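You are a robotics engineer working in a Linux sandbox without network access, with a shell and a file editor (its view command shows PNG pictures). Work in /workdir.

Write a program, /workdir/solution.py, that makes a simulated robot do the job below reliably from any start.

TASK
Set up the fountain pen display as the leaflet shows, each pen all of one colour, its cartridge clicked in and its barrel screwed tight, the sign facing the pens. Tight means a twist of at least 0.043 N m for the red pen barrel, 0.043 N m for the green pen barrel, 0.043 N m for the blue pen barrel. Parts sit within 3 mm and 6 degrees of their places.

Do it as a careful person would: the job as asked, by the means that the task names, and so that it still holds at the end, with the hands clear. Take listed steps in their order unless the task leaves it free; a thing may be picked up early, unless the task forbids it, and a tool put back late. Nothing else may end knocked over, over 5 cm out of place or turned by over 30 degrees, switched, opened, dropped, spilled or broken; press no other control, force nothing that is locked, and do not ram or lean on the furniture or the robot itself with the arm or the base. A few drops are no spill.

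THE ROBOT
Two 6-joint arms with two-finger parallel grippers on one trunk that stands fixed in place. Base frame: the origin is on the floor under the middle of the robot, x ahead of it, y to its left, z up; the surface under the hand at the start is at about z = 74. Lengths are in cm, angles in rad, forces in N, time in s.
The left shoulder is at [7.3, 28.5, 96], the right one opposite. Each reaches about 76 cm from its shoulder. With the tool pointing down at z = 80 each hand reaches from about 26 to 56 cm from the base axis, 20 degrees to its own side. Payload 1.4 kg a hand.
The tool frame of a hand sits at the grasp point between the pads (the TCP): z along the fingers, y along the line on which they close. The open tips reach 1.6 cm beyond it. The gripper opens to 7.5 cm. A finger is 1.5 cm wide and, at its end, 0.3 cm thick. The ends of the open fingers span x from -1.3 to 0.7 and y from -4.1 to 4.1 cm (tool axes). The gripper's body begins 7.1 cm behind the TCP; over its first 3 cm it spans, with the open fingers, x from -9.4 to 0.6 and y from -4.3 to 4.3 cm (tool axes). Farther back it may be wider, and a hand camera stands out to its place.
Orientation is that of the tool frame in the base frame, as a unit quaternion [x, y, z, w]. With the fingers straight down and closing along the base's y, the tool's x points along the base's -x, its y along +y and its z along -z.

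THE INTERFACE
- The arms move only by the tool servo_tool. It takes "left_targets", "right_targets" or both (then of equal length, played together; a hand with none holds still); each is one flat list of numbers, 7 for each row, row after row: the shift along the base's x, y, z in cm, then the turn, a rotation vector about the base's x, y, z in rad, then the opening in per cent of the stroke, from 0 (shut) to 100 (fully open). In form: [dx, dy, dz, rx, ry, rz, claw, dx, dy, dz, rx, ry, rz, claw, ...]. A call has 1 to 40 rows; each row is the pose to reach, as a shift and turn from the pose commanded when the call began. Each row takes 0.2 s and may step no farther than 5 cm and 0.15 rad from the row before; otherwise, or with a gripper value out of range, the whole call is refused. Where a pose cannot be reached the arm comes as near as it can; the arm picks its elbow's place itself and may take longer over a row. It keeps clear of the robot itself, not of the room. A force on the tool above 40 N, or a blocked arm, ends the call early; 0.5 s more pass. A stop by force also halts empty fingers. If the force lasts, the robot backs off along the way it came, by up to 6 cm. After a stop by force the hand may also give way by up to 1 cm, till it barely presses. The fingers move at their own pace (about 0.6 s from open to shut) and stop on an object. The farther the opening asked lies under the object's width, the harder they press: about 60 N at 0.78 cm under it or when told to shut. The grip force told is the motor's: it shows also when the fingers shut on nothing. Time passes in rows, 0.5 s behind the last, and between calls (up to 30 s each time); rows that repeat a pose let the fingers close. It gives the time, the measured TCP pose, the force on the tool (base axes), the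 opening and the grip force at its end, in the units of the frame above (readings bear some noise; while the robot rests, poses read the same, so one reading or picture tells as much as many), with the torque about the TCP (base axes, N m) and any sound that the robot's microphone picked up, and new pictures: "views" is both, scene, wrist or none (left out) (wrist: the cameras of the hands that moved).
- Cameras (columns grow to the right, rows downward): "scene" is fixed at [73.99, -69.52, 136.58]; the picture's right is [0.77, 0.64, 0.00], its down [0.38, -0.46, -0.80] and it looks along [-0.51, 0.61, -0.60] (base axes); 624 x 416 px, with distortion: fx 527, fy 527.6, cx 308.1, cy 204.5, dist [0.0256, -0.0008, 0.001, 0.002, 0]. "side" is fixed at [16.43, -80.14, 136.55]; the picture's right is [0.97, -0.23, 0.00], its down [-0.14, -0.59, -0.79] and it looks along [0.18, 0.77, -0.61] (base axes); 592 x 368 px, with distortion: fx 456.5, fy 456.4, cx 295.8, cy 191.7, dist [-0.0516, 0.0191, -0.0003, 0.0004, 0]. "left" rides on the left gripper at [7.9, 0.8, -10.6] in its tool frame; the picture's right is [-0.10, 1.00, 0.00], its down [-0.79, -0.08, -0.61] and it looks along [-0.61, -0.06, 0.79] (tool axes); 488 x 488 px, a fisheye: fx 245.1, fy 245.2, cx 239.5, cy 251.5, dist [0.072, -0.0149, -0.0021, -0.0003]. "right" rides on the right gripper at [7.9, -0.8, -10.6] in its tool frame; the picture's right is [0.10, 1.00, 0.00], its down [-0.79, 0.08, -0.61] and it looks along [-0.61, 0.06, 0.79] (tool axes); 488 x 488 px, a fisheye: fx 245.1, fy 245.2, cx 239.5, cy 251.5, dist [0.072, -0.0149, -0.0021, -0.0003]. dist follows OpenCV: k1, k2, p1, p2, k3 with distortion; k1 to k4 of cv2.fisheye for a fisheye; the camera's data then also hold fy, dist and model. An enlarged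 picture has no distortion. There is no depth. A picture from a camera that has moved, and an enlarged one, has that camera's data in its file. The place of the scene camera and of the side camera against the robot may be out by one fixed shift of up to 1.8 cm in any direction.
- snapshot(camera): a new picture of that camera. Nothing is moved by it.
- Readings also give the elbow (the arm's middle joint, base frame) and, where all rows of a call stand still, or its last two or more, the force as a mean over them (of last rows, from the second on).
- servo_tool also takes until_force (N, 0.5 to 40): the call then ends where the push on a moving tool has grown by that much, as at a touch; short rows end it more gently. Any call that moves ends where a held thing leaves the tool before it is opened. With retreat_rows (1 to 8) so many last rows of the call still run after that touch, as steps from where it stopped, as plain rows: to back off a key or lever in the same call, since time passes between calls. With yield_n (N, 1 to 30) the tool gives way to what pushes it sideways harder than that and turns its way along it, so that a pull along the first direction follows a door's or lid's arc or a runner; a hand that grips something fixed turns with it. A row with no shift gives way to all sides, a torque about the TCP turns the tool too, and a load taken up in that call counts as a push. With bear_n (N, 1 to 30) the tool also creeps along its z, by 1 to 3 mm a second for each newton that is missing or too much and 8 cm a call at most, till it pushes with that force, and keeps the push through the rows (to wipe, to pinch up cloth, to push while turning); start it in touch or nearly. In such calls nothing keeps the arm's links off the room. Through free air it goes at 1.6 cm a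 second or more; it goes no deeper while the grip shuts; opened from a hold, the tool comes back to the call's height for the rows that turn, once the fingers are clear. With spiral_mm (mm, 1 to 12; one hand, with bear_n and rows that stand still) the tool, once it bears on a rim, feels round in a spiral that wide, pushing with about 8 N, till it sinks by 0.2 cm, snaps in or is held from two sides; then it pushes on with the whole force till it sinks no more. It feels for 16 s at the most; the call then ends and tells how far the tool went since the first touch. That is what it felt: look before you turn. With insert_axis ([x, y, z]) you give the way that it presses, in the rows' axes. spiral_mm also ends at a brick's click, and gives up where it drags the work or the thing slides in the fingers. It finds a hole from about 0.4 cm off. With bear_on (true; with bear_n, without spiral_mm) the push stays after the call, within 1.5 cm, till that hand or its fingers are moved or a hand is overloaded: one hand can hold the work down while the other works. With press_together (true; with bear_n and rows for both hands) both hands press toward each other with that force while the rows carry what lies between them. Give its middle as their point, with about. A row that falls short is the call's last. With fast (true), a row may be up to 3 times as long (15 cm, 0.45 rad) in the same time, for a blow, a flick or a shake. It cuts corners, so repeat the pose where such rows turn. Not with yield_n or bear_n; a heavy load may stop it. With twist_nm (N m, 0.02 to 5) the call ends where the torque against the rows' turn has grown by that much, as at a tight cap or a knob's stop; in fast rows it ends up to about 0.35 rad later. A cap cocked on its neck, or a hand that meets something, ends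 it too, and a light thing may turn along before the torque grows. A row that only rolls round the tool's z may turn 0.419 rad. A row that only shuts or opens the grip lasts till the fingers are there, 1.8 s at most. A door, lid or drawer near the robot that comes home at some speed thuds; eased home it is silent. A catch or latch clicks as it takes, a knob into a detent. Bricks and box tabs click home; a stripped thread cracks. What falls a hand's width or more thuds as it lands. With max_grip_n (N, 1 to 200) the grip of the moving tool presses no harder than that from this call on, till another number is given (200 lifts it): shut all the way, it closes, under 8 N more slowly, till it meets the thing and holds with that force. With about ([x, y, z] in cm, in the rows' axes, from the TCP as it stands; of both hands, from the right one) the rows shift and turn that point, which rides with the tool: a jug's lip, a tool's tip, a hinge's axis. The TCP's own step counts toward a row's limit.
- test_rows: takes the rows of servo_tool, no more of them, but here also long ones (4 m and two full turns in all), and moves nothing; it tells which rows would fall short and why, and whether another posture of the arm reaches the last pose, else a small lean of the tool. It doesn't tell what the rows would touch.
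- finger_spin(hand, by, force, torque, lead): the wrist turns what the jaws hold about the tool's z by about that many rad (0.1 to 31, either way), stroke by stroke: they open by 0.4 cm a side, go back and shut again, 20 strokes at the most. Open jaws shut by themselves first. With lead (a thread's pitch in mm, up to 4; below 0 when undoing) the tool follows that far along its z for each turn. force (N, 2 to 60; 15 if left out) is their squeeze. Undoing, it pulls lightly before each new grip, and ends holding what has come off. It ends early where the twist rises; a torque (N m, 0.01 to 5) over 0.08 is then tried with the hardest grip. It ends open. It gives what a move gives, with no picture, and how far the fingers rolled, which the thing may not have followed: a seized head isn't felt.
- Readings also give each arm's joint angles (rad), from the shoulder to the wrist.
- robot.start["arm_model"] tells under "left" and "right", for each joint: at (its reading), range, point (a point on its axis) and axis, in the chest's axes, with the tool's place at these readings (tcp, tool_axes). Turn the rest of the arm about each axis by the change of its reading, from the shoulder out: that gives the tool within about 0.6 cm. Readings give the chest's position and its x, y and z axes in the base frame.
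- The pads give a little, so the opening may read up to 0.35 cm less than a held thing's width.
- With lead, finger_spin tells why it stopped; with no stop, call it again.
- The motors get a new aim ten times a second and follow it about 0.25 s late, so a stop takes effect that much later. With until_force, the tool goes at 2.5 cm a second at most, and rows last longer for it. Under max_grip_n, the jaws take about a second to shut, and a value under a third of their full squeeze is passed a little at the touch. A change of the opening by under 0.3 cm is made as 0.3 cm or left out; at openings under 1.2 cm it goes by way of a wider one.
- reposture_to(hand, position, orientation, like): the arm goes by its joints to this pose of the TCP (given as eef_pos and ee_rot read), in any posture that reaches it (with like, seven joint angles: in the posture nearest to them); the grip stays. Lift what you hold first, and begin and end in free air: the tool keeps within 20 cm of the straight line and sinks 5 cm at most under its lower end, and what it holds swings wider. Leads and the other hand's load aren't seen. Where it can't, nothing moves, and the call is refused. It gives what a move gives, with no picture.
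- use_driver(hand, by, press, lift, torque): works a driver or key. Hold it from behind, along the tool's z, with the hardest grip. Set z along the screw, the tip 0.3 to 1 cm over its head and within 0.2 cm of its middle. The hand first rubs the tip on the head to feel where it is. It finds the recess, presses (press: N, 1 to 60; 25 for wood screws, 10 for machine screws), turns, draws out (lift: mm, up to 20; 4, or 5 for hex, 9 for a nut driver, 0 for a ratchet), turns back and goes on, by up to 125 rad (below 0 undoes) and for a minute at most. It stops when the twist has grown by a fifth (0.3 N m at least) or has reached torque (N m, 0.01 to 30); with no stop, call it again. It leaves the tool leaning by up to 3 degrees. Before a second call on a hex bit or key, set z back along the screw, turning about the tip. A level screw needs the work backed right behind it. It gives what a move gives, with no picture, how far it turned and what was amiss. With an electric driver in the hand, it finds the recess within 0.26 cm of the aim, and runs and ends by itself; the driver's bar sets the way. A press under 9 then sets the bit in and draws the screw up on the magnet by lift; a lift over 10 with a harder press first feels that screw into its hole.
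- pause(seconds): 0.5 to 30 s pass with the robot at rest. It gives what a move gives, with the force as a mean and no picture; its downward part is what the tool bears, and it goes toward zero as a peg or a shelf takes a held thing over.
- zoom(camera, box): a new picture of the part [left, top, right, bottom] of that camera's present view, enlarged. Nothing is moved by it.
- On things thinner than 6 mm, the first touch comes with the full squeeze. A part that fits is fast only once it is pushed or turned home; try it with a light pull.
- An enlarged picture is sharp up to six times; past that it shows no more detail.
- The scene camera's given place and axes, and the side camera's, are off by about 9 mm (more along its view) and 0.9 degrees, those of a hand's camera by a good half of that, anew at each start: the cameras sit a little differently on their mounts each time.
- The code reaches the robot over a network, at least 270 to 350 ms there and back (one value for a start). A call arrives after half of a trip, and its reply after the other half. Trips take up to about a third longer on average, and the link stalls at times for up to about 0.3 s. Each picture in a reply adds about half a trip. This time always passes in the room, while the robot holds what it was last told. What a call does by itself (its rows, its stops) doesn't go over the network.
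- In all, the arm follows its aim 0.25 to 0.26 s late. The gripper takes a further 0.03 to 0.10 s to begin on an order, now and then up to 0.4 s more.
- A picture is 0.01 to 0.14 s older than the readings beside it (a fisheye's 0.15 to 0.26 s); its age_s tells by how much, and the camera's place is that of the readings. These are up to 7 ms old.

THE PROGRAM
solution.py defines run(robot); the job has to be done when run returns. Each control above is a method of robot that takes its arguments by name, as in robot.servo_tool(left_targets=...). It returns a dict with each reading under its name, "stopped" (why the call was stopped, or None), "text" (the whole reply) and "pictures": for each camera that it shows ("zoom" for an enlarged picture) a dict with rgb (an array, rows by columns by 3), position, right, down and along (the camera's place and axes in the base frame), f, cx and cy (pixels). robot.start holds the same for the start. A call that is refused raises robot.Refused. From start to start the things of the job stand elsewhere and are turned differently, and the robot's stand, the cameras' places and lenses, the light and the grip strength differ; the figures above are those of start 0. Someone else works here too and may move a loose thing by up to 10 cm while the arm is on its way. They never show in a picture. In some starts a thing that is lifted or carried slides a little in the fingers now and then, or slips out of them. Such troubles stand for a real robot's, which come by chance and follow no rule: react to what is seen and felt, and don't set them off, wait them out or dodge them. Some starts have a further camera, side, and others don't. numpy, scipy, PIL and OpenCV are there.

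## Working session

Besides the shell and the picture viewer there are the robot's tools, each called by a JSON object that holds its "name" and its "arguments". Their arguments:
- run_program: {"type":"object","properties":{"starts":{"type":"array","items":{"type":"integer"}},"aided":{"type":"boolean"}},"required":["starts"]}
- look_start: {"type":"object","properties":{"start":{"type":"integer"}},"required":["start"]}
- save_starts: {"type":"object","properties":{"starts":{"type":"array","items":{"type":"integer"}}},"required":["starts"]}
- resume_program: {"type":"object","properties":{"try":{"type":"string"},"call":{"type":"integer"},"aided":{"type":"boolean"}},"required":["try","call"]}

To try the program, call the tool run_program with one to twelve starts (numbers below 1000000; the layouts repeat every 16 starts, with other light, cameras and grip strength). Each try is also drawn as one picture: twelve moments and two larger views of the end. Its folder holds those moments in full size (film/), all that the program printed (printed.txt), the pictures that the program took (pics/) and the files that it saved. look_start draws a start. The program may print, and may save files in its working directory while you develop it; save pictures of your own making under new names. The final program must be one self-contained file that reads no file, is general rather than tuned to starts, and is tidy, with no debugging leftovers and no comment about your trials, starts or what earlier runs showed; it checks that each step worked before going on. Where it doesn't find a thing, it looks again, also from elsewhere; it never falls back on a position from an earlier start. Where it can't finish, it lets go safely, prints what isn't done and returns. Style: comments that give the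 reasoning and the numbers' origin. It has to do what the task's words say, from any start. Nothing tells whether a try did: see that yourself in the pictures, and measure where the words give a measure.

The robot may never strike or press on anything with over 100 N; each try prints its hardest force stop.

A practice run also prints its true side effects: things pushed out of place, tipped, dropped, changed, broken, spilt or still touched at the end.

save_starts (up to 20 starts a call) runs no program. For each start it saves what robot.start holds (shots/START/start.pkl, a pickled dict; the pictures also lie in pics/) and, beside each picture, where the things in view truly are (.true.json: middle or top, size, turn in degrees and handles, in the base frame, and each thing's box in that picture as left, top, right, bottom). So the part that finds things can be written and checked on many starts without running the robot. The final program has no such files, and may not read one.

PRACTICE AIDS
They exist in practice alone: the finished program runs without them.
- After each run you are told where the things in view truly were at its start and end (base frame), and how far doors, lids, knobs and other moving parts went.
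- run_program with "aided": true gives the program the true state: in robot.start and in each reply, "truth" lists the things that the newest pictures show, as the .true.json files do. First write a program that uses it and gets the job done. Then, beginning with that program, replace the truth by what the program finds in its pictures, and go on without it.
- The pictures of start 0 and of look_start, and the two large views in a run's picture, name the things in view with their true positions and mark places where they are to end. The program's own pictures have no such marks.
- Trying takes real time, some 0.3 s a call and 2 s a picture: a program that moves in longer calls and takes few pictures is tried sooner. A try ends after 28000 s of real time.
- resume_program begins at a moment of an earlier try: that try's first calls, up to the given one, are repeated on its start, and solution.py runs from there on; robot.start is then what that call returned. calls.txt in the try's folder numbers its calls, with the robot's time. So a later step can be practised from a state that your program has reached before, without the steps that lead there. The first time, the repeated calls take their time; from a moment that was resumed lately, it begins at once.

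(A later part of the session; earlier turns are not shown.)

```bash
cd /workdir && cat src/35_belief.py src/38_hand.py src/40_things.py
```

```text
# ----------------------------------------------------------------------------------------------
# One Kalman filter holds everything that is uncertain: the errors of the joints, the cameras'
# places and the things' poses. So a picture of a known thing also corrects the arm that took it.
# ----------------------------------------------------------------------------------------------


class Node:
    """Six numbers in the filter: a pose, or an error for each joint."""

    def __init__(self, value, at):
        self.value, self.at = value, slice(at, at + 6)

    def stepped(self, step):
        return nudge(self.value, step) if self.value.ndim == 2 else self.value + step


class Belief:
    # No outline or lens model is better than this (cm, rad).
    FLOOR = variances(0.012, 0.012, 0.012, 0.002, 0.002, 0.002)

    def __init__(self):
        self.nodes, self.P = [], np.zeros((0, 0))

    def add(self, value, spread):
        self.nodes.append(Node(value, len(self.P)))
        self.P = np.pad(self.P, (0, 6))
        self.reset(self.nodes[-1], value, spread)
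        return self.nodes[-1]

    def reset(self, node, value, spread):
        node.value = value
        self.loosen(node, spread, 0.0)

    def loosen(self, node, spread, keep=1.0):
        """Add doubt, after keeping only a part of the old."""
        self.P[node.at] *= keep
        self.P[:, node.at] *= keep
        self.P[node.at, node.at] += spread

    def slopes(self, read, nodes):
        """The pose that read() gives, and how it steps with each number of the filter."""
        T, H = read(), np.zeros((6, len(self.P)))
        for node in set(nodes):
            value = node.value
            for k, step in enumerate(1e-5 * np.eye(6)):
                node.value = node.stepped(step)
                H[:, node.at.start + k] = gap_between(T, read()) / 1e-5
                node.value = value
        return T, H

    def predict(self, read, nodes):
        T, H = self.slopes(read, nodes)
        return T, H @ self.P @ H.T

    def restate(self, node, read, nodes):
        """Let a node stand for the pose that read() gives, keeping what is known about it."""
        node.value, H = self.slopes(read, nodes)
        cross = H @ self.P
        self.P[node.at], self.P[:, node.at] = cross, cross.T
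        self.P[node.at, node.at] = cross @ H.T

    def surprise(self, read, nodes, fit):
        """How far a fit lies from what is expected, in standard deviations."""
        T, spread = self.predict(read, nodes)
        miss = fit.rest - fit.rows @ gap_between(fit.T, T)
        return math.sqrt(miss @ np.linalg.solve(fit.rows @ (spread + self.FLOOR) @ fit.rows.T + np.eye(len(miss)), miss))

    def update(self, read, nodes, fit):
        noise = np.eye(len(fit.rows)) + fit.rows @ self.FLOOR @ fit.rows.T
        before, total = [node.value for node in self.nodes], np.zeros(len(self.P))
        # The first errors are several degrees, too much for one linear step.
        for _ in range(4):
            T, H = self.slopes(read, nodes)
            H = fit.rows @ H
            gain = np.linalg.solve(H @ self.P @ H.T + noise, H @ self.P).T
            last, total = total, gain @ (fit.rest - fit.rows @ gap_between(fit.T, T) + H @ total)
            for node, value in zip(self.nodes, before):
                node.value = value
                node.value = node.stepped(total[node.at])
            if np.abs((total - last).reshape(-1, 6)[:, 3:]).max() < 0.01:
                break
        self.P -= gain @ H @ self.P
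        self.P = (self.P + self.P.T) / 2


# ----------------------------------------------------------------------------------------------
# The hand's shape, in the tool frame.
# ----------------------------------------------------------------------------------------------

STROKE = 7.5
DOWN = pose(np.diag([-1.0, 1, -1]))
FRONT, BACK, TIP = 0.62, -0.5, 1.6  # a finger's end: its x (the camera is at the front) and its z
FINGER_Z = [-5.5, -4.6, -3.3, -1.0, TIP]
FINGER_BACK = [-9.5, -9.5, -5.6, -2.9, BACK]
FINGER_THICK = [2.45, 2.25, 1.72, 0.77, 0.29]


def finger_balls():
    """Balls (x, y, z, radius) that fill the +y finger of a shut hand."""
    balls, z = [], TIP - 0.15
    while z > -5.5:
        r = np.interp(z, FINGER_Z, FINGER_THICK) / 2
        back, front = np.interp(z, FINGER_Z, FINGER_BACK) + r, FRONT - r
        balls += [(x, r, z, r) for x in np.linspace(back, front, min(6, 2 + int((front - back) / (2.2 * r))))]
        z -= 1.9 * r
    return np.array(balls)


def fill(low, high, size):
    """Balls that cover a box, about `size` apart."""
    span = np.subtract(high, low)
    count = np.ceil(span / size).astype(int)
    cell = span / count
    return np.array([np.r_[low + cell * (np.array(k) + 0.5), 0.42 * norm(cell)] for k in np.ndindex(*count)])


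FINGER = finger_balls()
# Rails, motor, camera and its stick. The radii include 0.4 cm for the doubt in the hand's lean.
BODY = np.vstack([fill((-9.5, -4.4, -9.0), (FRONT, 4.4, -5.5), 3.5), [(-4.4, 0, z, 3.2) for z in (-11, -14, -17)],
                  [(8.9, 0, -11.8, 2.3)], [(x, 0, -11.9, 1.0) for x in (-0.5, 1.5, 3.5, 5.5)]]) + (0, 0, 0, 0.4)
# Balls on the joint frames of the upper arm, the forearm and the wrist with its side motor.
LIMBS = {1: [(0, 0, z, 4.6) for z in (6, 13, 20, 26.4)],
         2: [(-0.24 * z, 0, z, 4.2) for z in (5, 10, 15, 20, 24.5)],
         3: [(-4.0, 0, 3.5, 3.8), (-4.5, 0, 7.4, 3.8)]}


def hand_balls(gap):
    finger = FINGER + (0, gap / 2, 0, 0)
    return np.vstack([finger, finger * (1, -1, 1, 1), BODY])


def hand_hulls(gap):
    """Convex pieces of the hand, as corner lists: what it hides in a picture."""
    rings = [[(x, gap / 2 + y, z) for x in (np.interp(z, FINGER_Z, FINGER_BACK), FRONT)
              for y in (0, np.interp(z, FINGER_Z, FINGER_THICK))] for z in (-5.5, -4.6, -3.3, -2.1, -1, -0.1, 0.8, TIP)]
    fingers = [np.array(a + b) * (1, side, 1) for a, b in zip(rings, rings[1:]) for side in (-1, 1)]
    return fingers + [box_corners((-9.5, -4.4, -9), (FRONT, 4.4, -5.5)), box_corners((-7.3, -3, -20), (-1.5, 3, -9))]


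def finger_edges(gap):
    """The fingers' outline as the hand's own camera sees it: they are darker than all else."""
    parts = []
    for side in (-1, 1):
        def at(x, y, z):
            return np.array([x, side * (gap / 2 + y), z])
        outer = [at(FRONT, 0.28, 1.44), at(FRONT, 0.72, -1.0), at(FRONT, 1.9, -3.98)]
        inner = [at(0.5, 0, 1.62), at(-0.45, 0, 1.62), at(-2.64, 0, -1.24)]
        parts += [line_edge(a, b, side * EY, LIGHTER, 0.2) for a, b in zip(outer, outer[1:])]
        parts += [line_edge(a, b, -side * EY, LIGHTER, 0.25) for a, b in zip(inner, inner[1:])]
        parts.append(line_edge(at(FRONT, 0.08, TIP), at(FRONT, 0.25, TIP), EZ, LIGHTER, 0.05))
    return np.vstack(parts)


def aimed(heading, tilt):
    """Tool orientations with the fingers tilted from straight down toward a heading.

    The camera lies on the side away from the heading, so a positive tilt lowers it.
    """
    return spin(2, heading) @ spin(1, -np.asarray(tilt)) @ DOWN


def grid(*values):
    return [axis.ravel() for axis in np.meshgrid(*values, indexing="ij")]


def placed(R, points):
    T = R.copy()
    T[..., :3, 3] = points
    return T


def from_the_top(low, tilt):
    """A tool pose that pinches the z axis from above, with the fingertips down to height `low`.

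    A tilted finger meets the axis near its lowest corner, so that much of its pad lies on it.
    """
    x = (FRONT + BACK) / 2 + 0.38 * np.clip(tilt / 25, -1, 1)
    dip = max((corner - x) * math.sin(tilt * DEG) for corner in (FRONT, BACK))
    return shift(z=low + dip) @ aimed(0, tilt * DEG) @ shift(-x, 0, -TIP)


def from_the_side(z, tilt, past):
    """A tool pose that pinches the z axis at height z, with the fingertips `past` beyond it."""
    behind = (past - (FRONT - BACK) / 2 * abs(math.cos(tilt * DEG))) / abs(math.sin(tilt * DEG))
    return shift(z=z) @ aimed(0, tilt * DEG) @ shift(-(FRONT + BACK) / 2, 0, behind - TIP)


def lowest_tip(T, gap, down):
    """How far the fingertips of a hand at T reach in a direction."""
    return float((apply(T, box_corners((BACK, -gap / 2 - 0.3, TIP), (FRONT, gap / 2 + 0.3, TIP))) @ down).max())


class Grip:
    """A way to hold a thing: the tool's pose T in its frame. With a final one it can be set in place.

    The fingers may shut on it askew, from the pose `entry` with `span` between them, and turn it.
    """

    def __init__(self, T, width, cost, final, kind=None, entry=None, span=None):
        self.T, self.width, self.cost, self.final, self.kind = T, width, cost, final, kind
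        self.entry, self.span = T if entry is None else entry, span or width

    def askew(self, point, axis, angle, cost):
        """The same grip, begun with the hand turned about an axis through a point of the thing."""
        entry = shift(*point) @ spin(axis, angle * DEG) @ shift(*np.negative(point)) @ self.T
        span = self.width / math.cos(angle * DEG) + 1.4 * abs(math.tan(angle * DEG))
        return Grip(self.T, self.width, self.cost + cost, self.final, self.kind, entry, span)


def all_round(grips, count, fold):
    """Grips from `count` headings round the z axis. Those that the thing's symmetry (`fold` times
    in a turn) makes alike are of one kind."""
    return [Grip(spin(2, 2 * math.pi * k / count) @ grip.T, grip.width, grip.cost, grip.final,
                 (grip, k % max(1, count // fold))) for grip in grips for k in range(count)]


def top_grips(low, width, cost=0.0):
    """A tilt of about 15 degrees keeps the hand under its wrist, where it is stiffest."""
    return [Grip(from_the_top(low, tilt), width, cost + ((tilt - 15) / 35) ** 2, True)
            for tilt in (-15, 0, 10, 20, 30, 38, 45, 52, 59)]


def table_grips(places, radius, width):
    """Grips on a rod that lies with its x pointing down, with the fingertips on the table.

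    To reach far or keep off a wall, the hand may lean along the rod and across it, and may come
    askew: the rod then swivels into line as the fingers shut.
    """
    grips = []
    for (z, cost), way, lean, across in itertools.product(
            places, (-1, 1), (0, -12, 12, -25, 25, -35, 35, -45, 45, -55, 55), (0, -12, 12, -24, 24, -33, 33)):
        T = spin(2, (across + 90 - 90 * way) * DEG) @ from_the_side(z, way * (90 + lean), 0.6 * radius)
        grip = Grip(shift(x=radius - lowest_tip(T, width, EX)) @ T, width,
                    cost + (lean / 40) ** 2 + (across / 17) ** 2, False)
        grips += [grip.askew((0, 0, z), 0, angle, (angle / 24) ** 2) for angle in (0, -15, 15, -28, 28, -40, 40)]
    return grips


# ----------------------------------------------------------------------------------------------
# The things. Their sizes are measured off enlarged pictures. Each has its z up when it stands
# as it should, the boxes that it fills, its outline, and the patches by which it is searched for.
# ----------------------------------------------------------------------------------------------

TABLE = 74.0
COLOURS = ("red", "green", "blue")
HERE = np.eye(4)


class Thing:
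    plane = 0.0      # height over the table at which its patches show
    patches = []     # (shade, weight, (x from, x to, y from, y to)) in a view from above
    grain = 0.5      # cm for a pixel of that view
    yaws = np.arange(0, 180, 7.5) * DEG  # how the patches may be turned there
    turns = (0, math.pi)                 # and the thing against them
    reach = 1.8      # cm by which its outline may then be off
    marks = []       # (point, shades): where it must show one of these
    sure = 0.7       # the share of its outline that must fit when it is searched for

    def __init__(self, name):
        self.name, self.node, self.parent, self.known = name, None, None, False

    def pose(self):
        return self.node.value if self.parent is None else self.parent.pose() @ self.node.value

    def nodes(self):
        return [self.node] + ([] if self.parent is None else self.parent.nodes())

    def placed_boxes(self):
        T = self.pose()
        return [(T @ local, low, high) for local, low, high in self.boxes]

    def corners(self):
        return np.vstack([apply(T, box_corners(low, high)) for T, low, high in self.placed_boxes()])

    def middle(self):
        return self.corners().mean(axis=0)

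    def outline(self, eye):
        return self.edges

    def resting(self, x, y, yaw):
        """Its pose on the table, when its patches lie at this place."""
        return upright(x, y, TABLE - self.boxes[0][1][2], yaw)

    def settled(self, T):
        """The pose on the table that is nearest to T."""
        return self.resting(T[0, 3], T[1, 3], yaw_of(T))

    def doubt(self, T, shift_cm, yaw):
        """The covariance of its pose while it rests on the table."""
        return variances(shift_cm, shift_cm, 0.02, 0.0015, 0.0015, yaw)

    def play(self, size):
        """The covariance of a shift by about `size` cm, such as it can make where it is."""
        if self.parent is None:
            return self.doubt(self.pose(), size, size / 8) - self.doubt(self.pose(), 0, 0)
        return variances(*[size] * 3, *[size / 6] * 3)


def spot(shade, half_x, half_y, rim):
    """Patches for a rectangle of one shade, with other shades around it."""
    ratio = half_x * half_y / ((half_x + rim) * (half_y + rim) - half_x * half_y)
    return [(shade, 1 + 0.6 * ratio, (-half_x, half_x, -half_y, half_y)),
            (shade, -0.6 * (1 + ratio), (-half_x - rim, half_x + rim, -half_y - rim, half_y + rim))]


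class Stand(Thing):
    """Its frame lies in the middle of its top; the pens stand toward -y."""

    SOCKETS = {"red": (-9.2, -2.0), "green": (-3.4, -2.0), "blue": (2.4, -2.0)}
    SLOT, RECESS = (-3.4, 3.6), (8.85, -1.2)
    boxes = [(HERE, (-12.5, -5, -4), (12.5, 5, 0))]
    plane, patches = 2.5, spot("wood", 12.5, 5, 2.5)
    edges = np.vstack(
        [polygon_edge(rectangle(0, 0, 0, 12.5, 5), ANY, 0.6, 0.6),
         polygon_edge(rectangle(*SLOT, 0, 7.05, 0.23), LIGHTER, 0.6),
         polygon_edge(rectangle(*RECESS, 0, 2.05, 2.05), ANY, 0.4, 0.6)]
        + [polygon_edge(hexagon(x, y, 0, 1.3), LIGHTER, 0.18) for x, y in SOCKETS.values()]
        + [circle_edge((x, y - 2, 0.01), 0.5, unit(to_wood), 12, 0.5) for (x, y), to_wood
           in zip(SOCKETS.values(), [(-0.3, 0.6, 0.1), (0.9, 0.1, 0.1), (0.75, 0.45, -0.5)])])


class NibHolder(Thing):
    """The block that the sign starts in, leaning back in its slot."""

    SIGN = shift(0, 3.5, -1.0) @ spin(0, -3 * DEG)
    boxes = [(HERE, (-8.5, -6, -3.8), (8.5, 6, 0))]
    plane, patches = 3.0, spot("white", 8.5, 6, 2.5)
    marks = [((x, y, 0), ("white",)) for x in (-7, -2.6, 2.6, 7) for y in (-4.5, 0)]
    edges = np.vstack([circle_edge((x, -3, 0), 0.75, LIGHTER, 20, 1.5) for x in (-5.2, 0, 5.2)])

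    def outline(self, eye):
        return np.vstack([self.edges, box_edges(eye, *self.boxes[0][1:], 0.5, 0.3)])


class BarrelHolder(Thing):
    """A plate with holes for the cartridges (toward -y) and pegs for the barrels."""

    PLACES = (-5.2, 0.0, 5.2)
    boxes = [(HERE, (-8.5, -6, -2.0), (8.5, 6, 0))]
    plane, patches = 1.8, spot("white", 8.5, 6, 2.5)
    marks = [((x, 3, z), COLOURS) for x in PLACES for z in (0.7, 1.8, 3)]

    def outline(self, eye):
        plate = box_edges(eye, *self.boxes[0][1:], 0.4, 0.3)
        if self.known:
            return plate
        # While it is searched for, its barrels tell it from the other block.
        return np.vstack([plate] + [flanks(eye - (x, 3, 0), (0.3, 0.77), (5.5, 0.77), ANY, 0.4, 0.6)
                                    + np.r_[x, 3, np.zeros(11)] for x in self.PLACES])


class Leaflet(Thing):
    """A board on an easel, only ever in the way. Its frame lies in its lower edge."""

    BOARD = spin(0, -28 * DEG)
    boxes = [(BOARD, (-21, 0, 0), (21, 0.6, 29.7)), (HERE, (-21, 0, 0), (21, 19.3, 0.5))]
    patches = [("table", 1.0, (-20, 20, -1.6, 0)), ("table", -1.0, (-20, 20, 0, 2.4))]
    yaws, turns, sure = np.arange(-135, -44, 3) * DEG, (0,), 0.4
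    edges = polygon_edge(apply(BOARD, [(-21, 0, 0.2), (21, 0, 0.2), (21, 0, 29.7), (-21, 0, 29.7)]), ANY, 1.0)

    def resting(self, x, y, yaw):
        return upright(x, y, TABLE, yaw)


class Part(Thing):
    """A thing that has to be set in a place: `seat`, in the frame of the thing `base`.

    It is free above its seat from the height `clear` on, and a close fit below `entry`.
    """

    fold = 1        # how many times in a turn about its z it looks the same
    squeeze = 25    # N
    flats = (None, 0, 0)  # the width across its flat sides, the first one's direction, their spacing
    close_fit = 0.0  # the height on it at which the close fit begins
    leans = inset = None  # for a part that goes in corner first: how it leans, how far in the corner lands
    base = seat = None

    def seats(self):
        return self.base.pose() @ self.seat @ spin(2, 2 * math.pi * np.arange(self.fold) / self.fold)

    def lies(self):
        return False

    def grip_frame(self):
        """The pose that its grips are counted from."""
        return self.pose()

    def pick_grips(self):
        return self.grips

    def face(self, direction, width):
        """The way across it, near this direction of its frame, in which the pads come to lie."""
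        angle = math.atan2(direction[1], direction[0])
        if width == self.flats[0]:
            angle -= wrap(angle - self.flats[1], self.flats[2])
        return np.array([math.cos(angle), math.sin(angle), 0])


class Rod(Part):
    """A slim part of one colour, with its frame at its lower end."""

    grain, yaws, reach = 0.25, np.arange(0, 180, 15) * DEG, 0.5
    fold = 24

    def __init__(self, colour):
        super().__init__(f"{colour} {self.kind}")
        self.colour, self.leaving = colour, LEAVING[colour]
        self.patches = spot(colour, (self.dyed[1] - self.dyed[0]) / 2, 0.85 * self.radius, 0.7)
        self.plane = 1.3 * self.radius
        self.marks = [((0, 0, z), (colour,)) for z in np.interp([0.15, 0.3, 0.45, 0.6], [0, 1], self.dyed)]

    def resting(self, x, y, yaw):
        return upright(x, y, TABLE + self.radius, yaw) @ spin(1, math.pi / 2) @ shift(z=-np.mean(self.dyed))

    def settled(self, T):
        middle = apply(T, np.mean(self.dyed) * EZ)
        return pose(swing(T[:3, 2], unit(T[:3, 2] * (1, 1, 0))) @ T[:3, :3],
                    (middle[0], middle[1], TABLE + self.radius)) @ shift(z=-np.mean(self.dyed))

    def doubt(self, T, shift_cm, yaw):
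        level = turned_spread(T.T, variances(shift_cm, shift_cm, 0.06, 0.015, 0.015, yaw))
        return level + variances(0, 0, 0, 0, 0, 0.3)

    def lies(self):
        return self.parent is None

    def grip_frame(self):
        """Lying, it is gripped from above however it has rolled."""
        T = self.pose()
        return T @ spin(2, math.atan2(-T[2, 1], -T[2, 0])) if self.lies() else T

    def pick_grips(self):
        return self.lying_grips if self.lies() else self.grips


def post(radius, low, high):
    return HERE, (-radius, -radius, low), (radius, radius, high)


class Nib(Rod):
    """From its point up: nib and feed, the coloured hexagon, a steel collar, the threaded spigot."""

    kind, radius, length, dyed = "nib unit", 0.73, 5.8, (1.86, 4.6)
    FLATS, RIM, COLLAR, SPIGOT = 1.26, 0.775, 4.9, 0.555
    boxes = [post(0.35, 0, 1.86), post(0.64, 1.86, 4.6), post(RIM, 4.6, COLLAR), post(SPIGOT, COLLAR, length)]
    fold, squeeze = 6, 45
    clear, entry, close_fit = 3.1, 1.24, 1.86
    grips = all_round(top_grips(COLLAR + 0.12, 2 * SPIGOT), 24, fold)
    lying_grips = table_grips([(2.7, 0), (3.5, 0.6)], radius, FLATS)

    def outline(self, eye):
        low, high = self.dyed
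        ridges = hexagon(0, 0, 0, self.FLATS)
        facing = (ridges + np.roll(ridges, -1, axis=0)) / 2
        shown = facing @ eye > (self.FLATS / 2) ** 2
        above = eye[2] > self.length + 0.3 * math.hypot(eye[0], eye[1])
        parts = [flanks(eye, (self.COLLAR, self.SPIGOT), (self.length, self.SPIGOT), ANY, 0.15, 0.7),
                 flanks(eye, (high, self.RIM), (self.COLLAR, self.RIM), ANY, 0.1, 0.5),
                 near_arc(eye, self.COLLAR, self.RIM, None if above else EZ, ANY, 0.4, 4.0 if above else 2.1),
                 near_arc(eye, self.length, self.SPIGOT, None if above else EZ, ANY, 0.5, 6.2 if above else 2.1),
                 near_arc(eye, high, self.RIM if eye[2] > high else 0.66, EZ, self.leaving)]
        for k, (ridge, after) in enumerate(zip(ridges, np.roll(ridges, -1, axis=0))):
            if shown[k] != shown[k - 1]:
                parts.append(line_edge(ridge + (low + 0.2) * EZ, ridge + (high - 0.3) * EZ, ridge, self.leaving, 0.13))
            # The hexagon ends in a short chamfer. Seen from the point, its colour ends at the far side.
            if shown[k] == (eye[2] > low - 0.1 * norm(eye)):
                parts.append(line_edge(0.9 * ridge + low * EZ, 0.9 * after + low * EZ, -EZ, self.leaving, 0.15))
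        if above:
            parts.append(circle_edge((0, 0, self.length), 0.37, LIGHTER, 16))
        return np.vstack(parts)

    def roll_in(self, view, T, hidden):
        """By how much it is turned about its axis against T, in the camera's frame, or None.

        The outline hardly tells, but the hexagon's faces differ in shade.
        """
        eye = inv(T)[:3, 3]
        degrees = round(math.atan2(eye[1], eye[0]) / DEG) + np.arange(-52, 53)
        z, angle = np.meshgrid(np.linspace(self.dyed[0] + 0.2, self.dyed[1] - 0.3, 16), degrees * DEG)
        points = np.stack([self.radius * np.cos(angle), self.radius * np.sin(angle), z], -1)
        uv = view.pixels(apply(T, points))
        seen = view.shows(uv) & ~hidden(points.reshape(-1, 3), eye).reshape(z.shape)
        level, score = np.log(view.sample(uv, 1.0) + 14), np.zeros(60)
        for k in range(3, len(degrees) - 3):
            both = seen[k - 3] & seen[k + 3]
            if both.sum() >= 4:
                step = np.median((level[k + 3] - level[k - 3])[both], axis=0)
                score[degrees[k] % 60] += math.tanh(norm(step) / 0.4)
        best = int(score.argmax())
        score = np.roll(score, 30 - best)
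        if score[30] < 0.06 + 1.6 * np.delete(score, np.arange(22, 39)).max():
            return None
        peak = np.maximum(score[24:37] - score[30] / 2, 0)
        return (best - 30 + np.average(np.arange(-6, 7), weights=peak)) * DEG


class Tube(Rod):
    """A round part: coloured, with a pale band."""

    def outline(self, eye):
        r, (below, above) = self.radius, self.band
        parts = [flanks(eye, low, high, self.leaving, self.length / 28) for low, high in self.sides]
        parts += [near_arc(eye, below, r, EZ, self.leaving), near_arc(eye, above, r, -EZ, self.leaving)]
        for way, (z, radius) in ((-1, self.sides[0][0]), (1, self.sides[-1][1])):
            facing = way * (eye[2] - z) > 0
            parts.append(near_arc(-eye if facing else eye, z, radius, way * EZ, self.leaving, 0.7))
        return np.vstack(parts)


class Cartridge(Tube):
    kind, radius, length, dyed, band = "cartridge", 0.35, 3.8, (0, 3.8), (3.02, 3.35)
    sides = [((0.0, 0.23), (0.22, radius)), ((0.22, radius), (3.02, radius)), ((3.35, radius), (3.8, 0.3))]
    boxes = [post(radius, 0, length)]
    in_holder = (-3, -1)
    clear = entry = 0.9
    seat = shift(z=Nib.length - entry)
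    grips = all_round(top_grips(2.1, 2 * radius), 24, 24)
    lying_grips = table_grips([(0.7, 0)], radius, 2 * radius)


class Barrel(Tube):
    kind, radius, length, dyed, band = "barrel", 0.775, 8.4, (0, 8.4), (5.8, 6.13)
    sides = [((0.0, radius), (5.8, radius)), ((6.13, radius), (7.85, 0.63)), ((7.85, 0.63), (8.4, 0.39))]
    boxes = [post(radius, 0, length)]
    in_holder = (3, 0)
    THREAD = 0.3  # it comes to rest this far over the collar, and is drawn down in three turns
    seat, entry = shift(z=Nib.COLLAR + THREAD), Nib.length - Nib.COLLAR - THREAD
    clear = entry + Cartridge.length - Cartridge.entry
    turning_grips = top_grips(4.4, 2 * radius)
    grips = all_round(turning_grips, 24, 24)
    lying_grips = table_grips([(2.4, 0), (1.2, 0.5)], radius, 2 * radius)


class Sign(Part):
    """Its frame lies in its lower edge; the print faces -y."""

    LOW, HIGH = (-7, -0.2, 0), (7, 0.2, 7.5)
    boxes = [(HERE, LOW, HIGH)]
    flats = (0.4, math.pi / 2, math.pi)
    clear = entry = 1.0
    seat = shift(*Stand.SLOT, -entry)
    squeeze, leans, inset = 50, np.array([8, 3, 0.8]) * DEG, np.array([0.4, 0.22])
    grips = all_round([Grip(shift(x=x) @ grip.T, 0.4, grip.cost + (x / 6) ** 2, True)
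                       for x in (-5.5, -3, 0, 3, 5.5) for grip in top_grips(5.3, 0.4)]
                      + [Grip(shift(x=-5.4) @ from_the_top(5, tilt), 0.4, 3, True) for tilt in (68, 78, 90, -30)], 2, 1)

    def pick_grips(self):
        """Out of easy reach it is pinched askew, and comes into line as it leaves the slot."""
        return self.grips + [grip.askew(apply(grip.T, (0, 0, 0.9)), 0, angle, 1 + (angle / 14) ** 2)
                             for grip in self.grips for angle in (-10, 10, -17, 17, -24, 24)]

    def outline(self, eye):
        return box_edges(eye, self.LOW, self.HIGH, 0.35)


class Bottle(Part):
    """Its frame lies in the middle of its base."""

    SHOULDER, CAP, TOP, ROUND = 4.0, 1.3, 5.6, 0.3
    LABEL = [(-1.38, -2, 1.57), (1.38, -2, 1.57), (1.38, -2, 3.33), (-1.38, -2, 3.33)]
    boxes = [post(2, 0, SHOULDER), post(CAP, SHOULDER, TOP)]
    plane, grain, reach = 2.5, 0.4, 0.9
    yaws, turns = (0,), np.arange(0, 90, 22.5) * DEG
    patches = [("table", -1.0, (-2, 2, -2, 2)), ("table", 0.9, (-5.5, 5.5, -5.5, 5.5)), ("dark", 0.5, (-2, 2, -2, 2))]
    marks = [(corner, ("dark", "white", "blue")) for corner in rectangle(0, 0, SHOULDER, 1.3, 1.3)]
    fold, flats, sure = 4, (4.0, 0, math.pi / 2), 0.6
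    clear = entry = 1.15
    seat = shift(*Stand.RECESS, -entry)
    leans, inset = np.array([6, 6, 0]) * DEG, np.array([0.35, 0.35])
    grips = all_round(top_grips(1.8, 4.0), 4, fold) + all_round(top_grips(SHOULDER + 0.25, 2 * CAP, 0.7), 24, fold)

    def outline(self, eye):
        labels = [polygon_edge(apply(turned, self.LABEL), -LIGHTER, 0.25)
                  for turned in spin(2, np.arange(4) * math.pi / 2) if unit(eye - 2.5 * EZ) @ turned[:3, 1] < -0.35]
        inner = 2 - self.ROUND
        body = skyline(eye, (-inner, -inner, self.ROUND), (inner, inner, self.SHOULDER - self.ROUND), self.ROUND, LIGHTER, 0.3)
        body = body[~Boxes(self.boxes[1:]).hide(body[:, :3], eye, -0.05)]
        cap = np.vstack([circle_edge((0, 0, self.TOP - 0.05), self.CAP, ANY, 20),
                         flanks(eye, (self.SHOULDER + 0.1, self.CAP), (self.TOP - 0.1, self.CAP), ANY, 0.25)])
        # Against the dark glass the dark cap hardly shows.
        behind = cap[:, :3] + 20 * unit(cap[:, :3] - eye)
        cap[Boxes(self.boxes[:1]).hide(behind, eye, 0.0), 12] = 0.2
        return np.vstack(labels + [body, cap])
```

```bash
cd /workdir && cat src/50_arm.py src/60_world.py
```

```text
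# ----------------------------------------------------------------------------------------------
# An arm: moving it exactly in spite of soft joints, and knowing where its hand truly is.
# ----------------------------------------------------------------------------------------------


class Trouble(Exception):
    """A step did not go as planned; the job looks again and tries anew."""


class Arm:
    # Measured on the joints: stiffness (N m / rad), the lag by sliding friction, and the play
    # between motor and link (rad).
    STIFFNESS = np.array([80, 80, 80, 10, 10, 10.0])
    FRICTION = np.array([4, 8, 5, 5, 6, 5]) * 1e-3
    PLAY = np.array([3, 0.5, 2.5, 2.5, 2, 0.5]) * 1e-3
    # What the readings miss beyond a fixed offset drifts with the posture, by about this much.
    DRIFT = np.array([2, 3, 3, 4, 3, 3]) * 1e-3

    def __init__(self, robot, side, belief):
        self.robot, self.name, self.belief = robot, side, belief
        self.chain = Chain(robot.start, side)
        self.lens = View(robot.start["pictures"][side])
        self.q = (np.array(robot.start["arm_model"][side]["at"])[Chain.JOINTS] - self.chain.zero) * self.chain.sign
        self.told_mount = inv(self.chain.fk(self.q)) @ self.lens.told
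        # Measured with the cameras: the joints read up to 8 degrees off. The readings make up for most
        # of that as if the arm's foot stood up to 2 cm aside, but by no more than 0.13 rad in any joint.
        self.offset = belief.add(np.zeros(6), variances(*np.array([2, 2, 2, 3.5, 2.5, 4]) * DEG))
        self.foot = belief.add(np.zeros(6), variances(1.1, 0.7, 0.6, 0.01, 0.016, 0.012))
        self.cap = belief.add(np.zeros(6), 0.15 ** 2 + variances(*[0.05] * 6))
        self.drift = belief.add(np.zeros(6), variances(*self.DRIFT))
        self.mount = belief.add(self.told_mount, variances(0.4, 0.4, 0.4, 0.007, 0.007, 0.007))
        self.aim, self.sag, self.heading, self.slack = self.q.copy(), np.zeros(6), np.zeros(6), np.zeros(6)
        self.gap = self.opening = STROKE
        self.held, self.reply, self.target = None, robot.start, self.q

    # Where it is.

    def error(self, q):
        """How far the links stand off the readings q."""
        fixed = self.offset.value
        back = self.chain.carry(q + fixed, self.foot.value - np.r_[np.zeros(5), fixed[0]])
        excess = np.abs(back / (0.13 * np.exp(self.cap.value))).max(axis=-1, keepdims=True)
        return fixed + self.drift.value + back / np.maximum(excess, 1)

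    def readings(self, angles, rounds=8):
        """What the motors read when the links stand at these angles."""
        q = angles - self.offset.value
        for _ in range(rounds):
            q = angles - self.error(q)
        return q

    def angles(self):
        return self.q + self.slack + self.error(self.q)

    def pose(self):
        return self.chain.fk(self.angles())

    def camera(self):
        return self.pose() @ self.mount.value

    def nodes(self):
        return [self.offset, self.foot, self.cap, self.drift]

    def camera_nodes(self):
        return self.nodes() + [self.mount]

    def solve(self, T):
        """The links' true angles for tool poses, and the room left to their and the motors' limits."""
        angles = self.chain.ik(T)
        return angles, np.minimum(self.chain.room(angles) + 0.03, self.chain.room(self.readings(angles, 2)))

    def balls(self, angles, gap, load=None):
        """The centres and radii of the balls that fill the hand with its load, then the limbs."""
        frames = self.chain.frames(angles)
        groups = [(frames[6], hand_balls(gap) if load is None else np.vstack([load, hand_balls(gap)]))]
        groups += [(frames[k], np.array(LIMBS[k])) for k in (3, 2, 1)]
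        return (np.concatenate([apply(T, b[:, :3]) for T, b in groups], axis=-2),
                np.concatenate([b[:, 3] for _, b in groups]))

    def hulls(self):
        centres, radii = self.balls(self.angles(), self.gap)
        cube = box_corners((-0.8,) * 3, (0.8,) * 3)
        count = 5 + sum(map(len, LIMBS.values()))
        return ([apply(self.pose(), corners) for corners in hand_hulls(self.gap)],
                [c + r * cube for c, r in zip(centres[-count:], radii[-count:])])

    def read(self, reply):
        """The joint readings are noisy but the tool's place is not, so that place corrects them."""
        q = (np.array(reply[self.name + "_joint angles"])[Chain.JOINTS] - self.chain.zero) * self.chain.sign
        place = self.chain.fk(q)[:3, 3]
        J = self.chain.jacobian(q, place)[:3]
        self.q = q + J.T @ np.linalg.solve(J @ J.T + 25 * np.eye(3), reply[self.name + "_eef_pos"] - place)
        self.gap, self.reply = reply[self.name + "_finger_gap"], reply

    def note_picture(self, view):
        self.q = self.chain.ik(view.told @ inv(self.told_mount))

    # Moving it.

    def rows(self, aims):
        start, rows = self.chain.fk(self.aim), []
        for T in self.chain.fk(aims):
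            rows += [*(T[:3, 3] - start[:3, 3]), *rotvec(T[:3, :3] @ start[:3, :3].T), 100 * self.opening / STROKE]
        return {self.name + "_targets": [float(v) for v in rows]}

    def send(self, aims, **options):
        """Play the motors' aims, one a row."""
        for first in range(0, len(aims), 40):
            chunk, before = np.array(aims[first:first + 40]), self.q
            self.read(self.robot.servo_tool(**self.rows(chunk), **options))
            self.aim = chunk[-1]
            self.age(np.abs(self.q - before).max())
            if self.reply["stopped"] or "short by" in self.reply["text"]:
                self.aim = self.q + self.sag
                raise Trouble(f"the {self.name} arm did not get there: {self.reply['stopped'] or 'no room'}")

    def age(self, moved):
        keep = math.exp(-moved / 0.8 - (0.02 if moved > 0.003 else 0.001))
        self.drift.value = self.drift.value * keep
        self.belief.loosen(self.drift, variances(*self.DRIFT) * (1 - keep ** 2), keep)
        self.belief.loosen(self.cap, variances(*[0.03] * 6) * (1 - keep ** 2))
        if self.held is not None:
            self.belief.loosen(self.held.node, variances(0.005, 0.002, 0.005, 0.0005, 0.001, 0.0005))

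    def follow(self, path, push=0.0, free=True):
        """Take the links along a path of true angles, one point a row.

        Each motor is aimed ahead by its friction and play. `push` is a further aim (for each row
        or for all) that makes the hand press. Only a free move tells how the arm sags.
        """
        last, aims = self.angles(), []
        push = np.broadcast_to(push, (len(path), 6))
        for angles, extra in zip(path, push):
            step = angles - last
            self.heading = np.where(np.abs(step) > 4e-4, np.sign(step), self.heading)
            self.slack = np.where(np.abs(step) > 4e-4, -self.heading * self.PLAY, self.slack)
            aims.append(self.readings(angles - self.slack) + self.heading * self.FRICTION + self.sag + extra)
            last = angles
        travelled = np.abs(np.diff(np.vstack([self.angles(), path]), axis=0)).sum(axis=0)
        self.target = last
        self.send(self.spaced(aims))
        if free:
            self.sag += np.where(travelled > 0.012, 0.7 * np.clip(last - self.angles(), -0.03, 0.03), 0)

    def spaced(self, aims):
        """Put in rows wherever a step would pass the servo's limit of 5 cm and 0.15 rad."""
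        out = [self.aim]
        for aim in aims:
            step, last = np.abs(gap_between(self.chain.fk(out[-1]), self.chain.fk(aim))), out[-1]
            n = 1 + int(max(norm(step[:3]) / 4.2, norm(step[3:]) / 0.125))
            out += [last + (aim - last) * k / n for k in range(1, n + 1)]
        return out[1:]

    def sweep(self, a, b):
        """A path by the joints that starts and ends gently, so that the servo cuts no corner."""
        length = np.linalg.norm(np.diff(self.chain.fk(np.linspace(a, b, 8))[:, :3, 3], axis=0), axis=1).sum()
        n = 2 + int(max(length / 2.8, np.abs(b - a).max() / 0.1))
        part = np.arange(1, n + 1) / n
        return a + np.outer(0.5 * part + 0.25 * (1 - np.cos(math.pi * part)), b - a)

    def line(self, goal, start=None, step=0.6):
        """A straight path of the tool, `step` cm a row."""
        start = self.pose() if start is None else start
        way = gap_between(start, goal)
        n = 1 + int(max(norm(way[:3]), 12 * norm(way[3:])) / step)
        path, room = self.solve(np.array([nudge(start, way * k / n) for k in range(1, n + 1)]))
        if room.min() < -0.05:
            raise Trouble(f"the {self.name} arm cannot reach along its way")
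        return path

    def move(self, goal, step=0.6, free=True):
        self.follow(self.line(goal, step=step), free=free)

    def come_down(self, goal, back, free=True):
        """Arrive at a pose from `back` (a shift) before it, with every joint sliding as it stops.

        A joint that has stuck jumps by some millimetres at the hand when it breaks loose, but
        one that slides stops within half a millimetre of where it did before. So a joint that
        would hardly move on the way in is first drawn back a little.
        """
        start = shift(*back) @ goal
        path = self.line(goal, start, 0.4)
        first = self.solve(start)[0]
        way = path[-1] - first
        swerve = np.where(way < -0.003, 1, -1) * np.maximum(0.014 - np.abs(way), 0)
        fade = np.clip(1 - np.arange(1, len(path) + 1) / max(1, len(path) - 1), 0, 1)
        lead = self.line(start, step=0.9)
        lead[-1] += swerve
        self.follow(np.vstack([lead, lead[-1:], path + np.outer(fade, swerve)]), free=free)

    def bend_for(self, force, point, angles=None):
        """The further aim with which the springy joints press with a force at a point."""
        J = self.chain.jacobian(self.angles() if angles is None else angles, point)
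        return J[:3].T @ force / 100 / self.STIFFNESS

    def press(self, forces, point):
        """Stay where the hand is and push down at a point, with one force for each row."""
        self.follow(np.tile(self.angles(), (len(forces), 1)), np.outer(forces, self.bend_for(-EZ, point)), False)

    def push_along(self, poses, forces, point):
        """Go through tool poses, one a row, pressing at a point with a force for each."""
        path, room = self.solve(poses)
        if room.min() < -0.05:
            raise Trouble(f"the {self.name} arm cannot reach along its way")
        forces = np.broadcast_to(forces, (len(path), 3))
        self.follow(path, [self.bend_for(force, point, angles) for force, angles in zip(forces, path)], False)

    def twist(self, point):
        """The clockwise torque about the vertical through a point, from how far the motors lag."""
        J = self.chain.jacobian(self.angles(), point)
        J[:3] /= 100
        lag = self.aim - self.q - self.sag - self.heading * self.FRICTION
        return -np.linalg.solve(J.T, lag * self.STIFFNESS)[5]

    def heard(self):
        return "heard:" in self.reply["text"] and any(word in self.reply["text"] for word in ("snap", "click"))

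    def grip(self, opening, force=200):
        self.opening = float(np.clip(opening, 0, STROKE))
        self.send([self.aim] * (2 if opening > 0 else 4), max_grip_n=force)

    def can_reach(self, poses):
        """Whether the robot's own guard lets the tool through these poses."""
        aims = self.readings(self.chain.ik(np.array(poses))) + self.sag
        return "fall short" not in self.robot.test_rows(**self.rows(aims))["text"]


# ----------------------------------------------------------------------------------------------
# The world as the robot believes it to be, and looking at it.
# ----------------------------------------------------------------------------------------------


class FixedCamera:
    def __init__(self, robot, name, belief):
        self.name, self.lens = name, View(robot.start["pictures"][name])
        self.mount = belief.add(self.lens.told, variances(1.2, 1.2, 1.7, 0.014, 0.014, 0.014))

    def camera(self):
        return self.mount.value

    def camera_nodes(self):
        return [self.mount]


class World:
    AREA = (14, 84, -62, 62)  # the part of the table that the arms can get at: x and y, from and to

    def __init__(self, robot):
        self.robot, self.belief = robot, Belief()
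        self.arms = [Arm(robot, side, self.belief) for side in ("left", "right")]
        self.fixed = [FixedCamera(robot, name, self.belief) for name in ("scene", "side")
                      if name in robot.start["pictures"]]
        self.stand, self.leaflet = Stand("stand"), Leaflet("leaflet")
        self.nib_holder, self.barrel_holder = NibHolder("nib holder"), BarrelHolder("barrel holder")
        self.sign, self.bottle = Sign("sign"), Bottle("bottle")
        self.nibs, self.cartridges, self.barrels = ({c: kind(c) for c in COLOURS} for kind in (Nib, Cartridge, Barrel))
        self.things = [self.stand, self.nib_holder, self.barrel_holder, self.leaflet, self.sign, self.bottle,
                       *self.nibs.values(), *self.cartridges.values(), *self.barrels.values()]
        for thing in self.things:
            thing.node = self.belief.add(HERE, np.eye(6))
        self.sign.base = self.bottle.base = self.stand
        for colour, nib in self.nibs.items():
            nib.base, nib.seat = self.stand, shift(*Stand.SOCKETS[colour], -Nib.clear)
            self.cartridges[colour].base = self.barrels[colour].base = nib
        self.table_colour = {}
        for eye in self.arms + self.fixed:
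            self.prepare(eye, eye.lens)
            self.table_colour[eye] = self.sample_table(eye, eye.lens)

    def other(self, arm):
        return self.arms[1 - self.arms.index(arm)]

    def known(self, but=()):
        return [thing for thing in self.things if thing.known and thing not in but]

    def put(self, thing, parent, T, spread):
        """Take a thing to be at T in its parent's frame, whatever was believed before."""
        thing.parent, thing.known = parent, True
        self.belief.reset(thing.node, T, spread)

    def attach(self, thing, parent):
        """From now on a thing moves with this parent (None for the table)."""
        if parent is None:
            self.belief.restate(thing.node, thing.pose, thing.nodes())
        else:
            self.belief.restate(thing.node, lambda: inv(parent.pose()) @ thing.pose(), thing.nodes() + parent.nodes())
        thing.parent = parent

    def sample_table(self, eye, view):
        """The table's colour in a camera: the median of what is greenish where the table must be."""
        grid = np.array([(x, y, TABLE) for x in range(30, 64, 2) for y in range(-44, 45, 2)])
        uv = view.pixels(apply(inv(eye.camera()), grid))
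        rgb = view.sample(uv[view.shows(uv)])
        greenish = rgb[(rgb[:, 1] > 1.12 * rgb[:, 0]) & (rgb[:, 1] > rgb[:, 2])]
        return np.median(greenish if len(greenish) > 20 else rgb, axis=0)

    def prepare(self, eye, view, holder=None):
        """Mark what the robot hides in a picture. The hand that holds what is looked at may well
        be behind it, and is left to cover()."""
        into = inv(eye.camera())
        view.hidden[:] = 0
        for arm in self.arms:
            hand, limbs = arm.hulls()
            doubt = math.sqrt(np.trace(self.belief.predict(
                lambda: inv(eye.camera()) @ arm.pose(), eye.camera_nodes() + arm.nodes())[1][:3, :3]))
            if arm is eye or arm is not holder:
                view.hide([apply(into, corners) for corners in hand], 0.05 + min(doubt, 1.0))
            if arm is not eye:
                view.hide([apply(into, corners) for corners in limbs], min(doubt, 1.0))

    def picture(self, eye, points=None, margin=1.0):
        """A new picture, enlarged to show these points if any are given."""
        if points is None:
            view = View(self.robot.snapshot(camera=eye.name)["pictures"][eye.name])
        else:
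            P, size = apply(inv(eye.camera()), points), eye.lens.size
            uv = np.clip(eye.lens.pixels(P), 0, size)
            span = np.ptp(uv, axis=0) + 2 * margin * eye.lens.f / np.linalg.norm(P, axis=1).mean()
            half = size * np.clip((span / size).max(), 1 / 6, 0.7) / 2
            middle = np.clip((uv.min(axis=0) + uv.max(axis=0)) / 2, half, size - half)
            box = [int(v) for v in np.r_[middle - half, middle + half]]
            view = View(self.robot.zoom(camera=eye.name, box=box)["pictures"]["zoom"])
        if eye in self.arms:
            eye.note_picture(view)
        return view

    def cover(self, thing, T):
        """A test of which points of a thing at T the other things hide."""
        boxes = [(inv(T) @ B, low, high) for other in self.known([thing]) for B, low, high in other.placed_boxes()
                 if other is not thing.parent or isinstance(thing, Part)]
        if thing.known and thing.parent in self.arms:
            boxes += [(inv(thing.node.value), hull.min(axis=0), hull.max(axis=0)) for hull in hand_hulls(thing.parent.gap)]
        return lambda points, eye: Boxes(boxes).hide(points, eye, 0.04) if boxes else np.zeros(len(points), bool)

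    def fit(self, eye, view, thing, guess=None, extra=0.0, reach_cm=None):
        """Fit a thing where it is expected, with `extra` doubt in case it has moved."""
        T, spread = self.belief.predict(lambda: inv(eye.camera()) @ thing.pose(), eye.camera_nodes() + thing.nodes())
        return fit_outline(view, thing.outline, T, spread + Belief.FLOOR + extra, guess, reach_cm,
                           self.cover(thing, thing.pose()))

    def learn(self, eye, thing, fit):
        self.belief.update(lambda: inv(eye.camera()) @ thing.pose(), eye.camera_nodes() + thing.nodes(), fit)

    def observe(self, eye, view, thing, least=0.6, widen=True):
        """Learn from a picture where a thing is. True if it is seen, False if it should show and
        does not, None if too little of it could show."""
        self.prepare(eye, view, thing.parent)
        fit = self.fit(eye, view, thing)
        if fit.seen < 14:
            return None
        if fit.agree < 0.8 and widen:
            play, wider = thing.play(0.5), fit
            T = inv(eye.camera()) @ thing.pose()
            for aside in [(0, 0)] + [(0.6 * math.cos(k), 0.6 * math.sin(k)) for k in range(6)]:
                other = self.fit(eye, view, thing, shift(*aside) @ T, play)
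                wider = other if other.seen >= 14 and other.agree > wider.agree else wider
                if wider.agree > 0.85:
                    break
            if wider.agree > max(fit.agree + 0.12, least + 0.08):
                self.belief.loosen(thing.node, play)
                fit = wider
        if isinstance(thing, Nib) and fit.agree > 0.5:
            roll = thing.roll_in(view, fit.T, self.cover(thing, thing.pose()))
            if roll is not None:
                self.belief.loosen(thing.node, variances(0, 0, 0, 0, 0, roll / 2))
                self.learn(eye, thing, Fit(fit.T, np.eye(6)[5:] / 0.02, np.array([roll / 0.02])))
                fit = self.fit(eye, view, thing, fit.T @ spin(2, roll))
        if fit.agree < least:
            return False
        self.learn(eye, thing, fit)
        return True

    def touch(self, part, height):
        """Learn that a part rests this high over its seat."""
        def read():
            return inv(part.seats()[0]) @ part.pose()
        T = read()
        self.belief.update(read, part.nodes() + part.base.nodes(),
                           Fit(T, np.eye(6)[2:3] / 0.06, np.array([(height - T[2, 3]) / 0.06])))

    def doubt_between(self, a, b, point=(0, 0, 0)):
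        """The covariance of a's pose against b, at a point of a."""
        return self.belief.predict(lambda: inv(b.pose()) @ a.pose() @ shift(*point), a.nodes() + b.nodes())[1]

    def see_fingers(self, arm, view):
        """The fingers in the hand's own picture tell how its camera is mounted."""
        def read():
            return inv(arm.mount.value)
        T, spread = self.belief.predict(read, [arm.mount])
        view.hidden[:] = 0
        edges = finger_edges(arm.gap)
        fit = fit_outline(view, lambda eye: edges, T, spread + Belief.FLOOR)
        if fit.agree > 0.6:
            self.belief.update(read, [arm.mount], fit)
        return fit

    def from_above(self, eye, view, height, grain):
        """A grid over the table at some height, and the shade that the picture shows at each point."""
        x0, x1, y0, y1 = self.AREA
        x, y = np.meshgrid(np.arange(x0, x1, grain), np.arange(y0, y1, grain))
        uv = view.pixels(apply(inv(eye.camera()), np.stack([x, y, np.full(x.shape, TABLE + height)], -1)))
        return x, y, view.shades(uv, self.table_colour[eye])

    def candidates(self, eye, view, thing, count):
        """The likeliest places and turns of a thing on the table, from its patches."""
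        self.prepare(eye, view)
        view.hide([apply(inv(eye.camera()) @ T, box_corners(low, high)) for other in self.known([thing])
                   for T, low, high in other.placed_boxes()], 0.1)
        x, y, shades = self.from_above(eye, view, thing.plane, thing.grain)
        self.prepare(eye, view)
        # The table top is convex: what lies outside the hull of its colour is floor and room.
        green = cv2.erode((shades == SHADES.index("table")).astype(np.uint8), np.ones((5, 5)))
        _, labels, stats, _ = cv2.connectedComponentsWithStats(green)
        if len(stats) < 2:
            return []
        large = 1 + np.flatnonzero(stats[1:, 4] > 0.08 * stats[1:, 4].max())
        top = cv2.fillConvexPoly(np.zeros_like(green), cv2.convexHull(cv2.findNonZero(
            np.isin(labels, large).astype(np.uint8))), 1)
        unseen = (shades == SHADES.index("unseen")) | (cv2.dilate(top, np.ones((5, 5))) == 0)
        layers = {shade: np.where(unseen, 0.7 if shade == "table" else 0.2, shades == SHADES.index(shade))
                  .astype(np.float32) for shade, _, _ in thing.patches}
        size = math.ceil(1.2 * np.abs([area for _, _, area in thing.patches]).max() / thing.grain) + 3
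        u, v = np.meshgrid(*[np.arange(-size, size + 1) * thing.grain] * 2)
        best, best_yaw = np.full(x.shape, -9, np.float32), np.zeros(x.shape)
        for yaw in thing.yaws:
            a, b = u * math.cos(yaw) + v * math.sin(yaw), v * math.cos(yaw) - u * math.sin(yaw)
            kernels = dict.fromkeys(layers, 0.0)
            for shade, weight, (a0, a1, b0, b1) in thing.patches:
                inside = (a >= a0) & (a <= a1) & (b >= b0) & (b <= b1)
                kernels[shade] = kernels[shade] + weight * inside / inside.sum()
            score = sum(cv2.filter2D(layers[shade], -1, kernel.astype(np.float32)) for shade, kernel in kernels.items())
            best_yaw[score > best] = yaw
            best = np.maximum(best, score)
        found = []
        while len(found) < count and best.max() > 0.33:
            k = np.unravel_index(best.argmax(), best.shape)
            found.append((x[k], y[k], best_yaw[k], float(best[k])))
            best[np.hypot(x - x[k], y - y[k]) < 0.45 * size * thing.grain] = -9
        return found

    def marked(self, eye, view, thing, T):
        """The share of a thing's visible marks that have their shade, when it is at T in the camera's frame."""
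        if not thing.marks:
            return 1.0
        shades = view.shades(view.pixels(apply(T, [point for point, _ in thing.marks])), self.table_colour[eye])
        hits = [SHADES[k] in allowed for k, (_, allowed) in zip(shades, thing.marks) if SHADES[k] != "unseen"]
        return float(np.mean(hits)) if hits else 0.0

    def search(self, eye, view, thing, least):
        """Look for a thing anywhere on the table. Its best fit, or None."""
        camera = self.belief.predict(eye.camera, eye.camera_nodes())[1]
        into, places, best = inv(eye.camera()), self.candidates(eye, view, thing, 3), Fit(HERE)
        # The patches place a thing only roughly, so the fit starts from several sides of that.
        for k in range(7):
            aside = (0, 0) if k == 0 else thing.reach * np.array([math.cos(2.1 * k + k // 4), math.sin(2.1 * k + k // 4)])
            for (x, y, yaw, score), turned in itertools.product(places, thing.turns):
                if k and score < 0.6 * places[0][3]:
                    continue
                T = thing.resting(x + aside[0], y + aside[1], yaw + turned)
                carry = np.kron(np.eye(2), (into @ T)[:3, :3].T)
                carry[:3, 3:] = carry[:3, :3] @ np.cross((into @ T)[:3, 3], np.eye(3))
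                spread = thing.doubt(T, 2.0, 0.2) + carry @ camera @ carry.T + Belief.FLOOR
                fit = fit_outline(view, thing.outline, into @ T, spread, None, thing.reach, self.cover(thing, T))
                if fit.agree > least and fit.score > best.score and self.marked(eye, view, thing, fit.T) >= 0.5:
                    best = fit
            if best.agree > 0.9:
                break
        return best if best.count > 20 else None

    def locate(self, eye, view, thing, least=0.6, anew=True):
        """Search for a thing and take it to be where it is found; without `anew`, only if that
        fits what is believed."""
        fit = self.search(eye, view, thing, least)
        if fit is None:
            return False
        read, nodes = lambda: inv(eye.camera()) @ thing.pose(), eye.camera_nodes() + thing.nodes()
        if not thing.known or thing.parent is not None or self.belief.surprise(read, nodes, fit) > 6:
            if not anew:
                return False
            T = thing.settled(eye.camera() @ fit.T)
            self.put(thing, None, T, thing.doubt(T, 10, 0.5))
        self.learn(eye, thing, fit)
        return True
```

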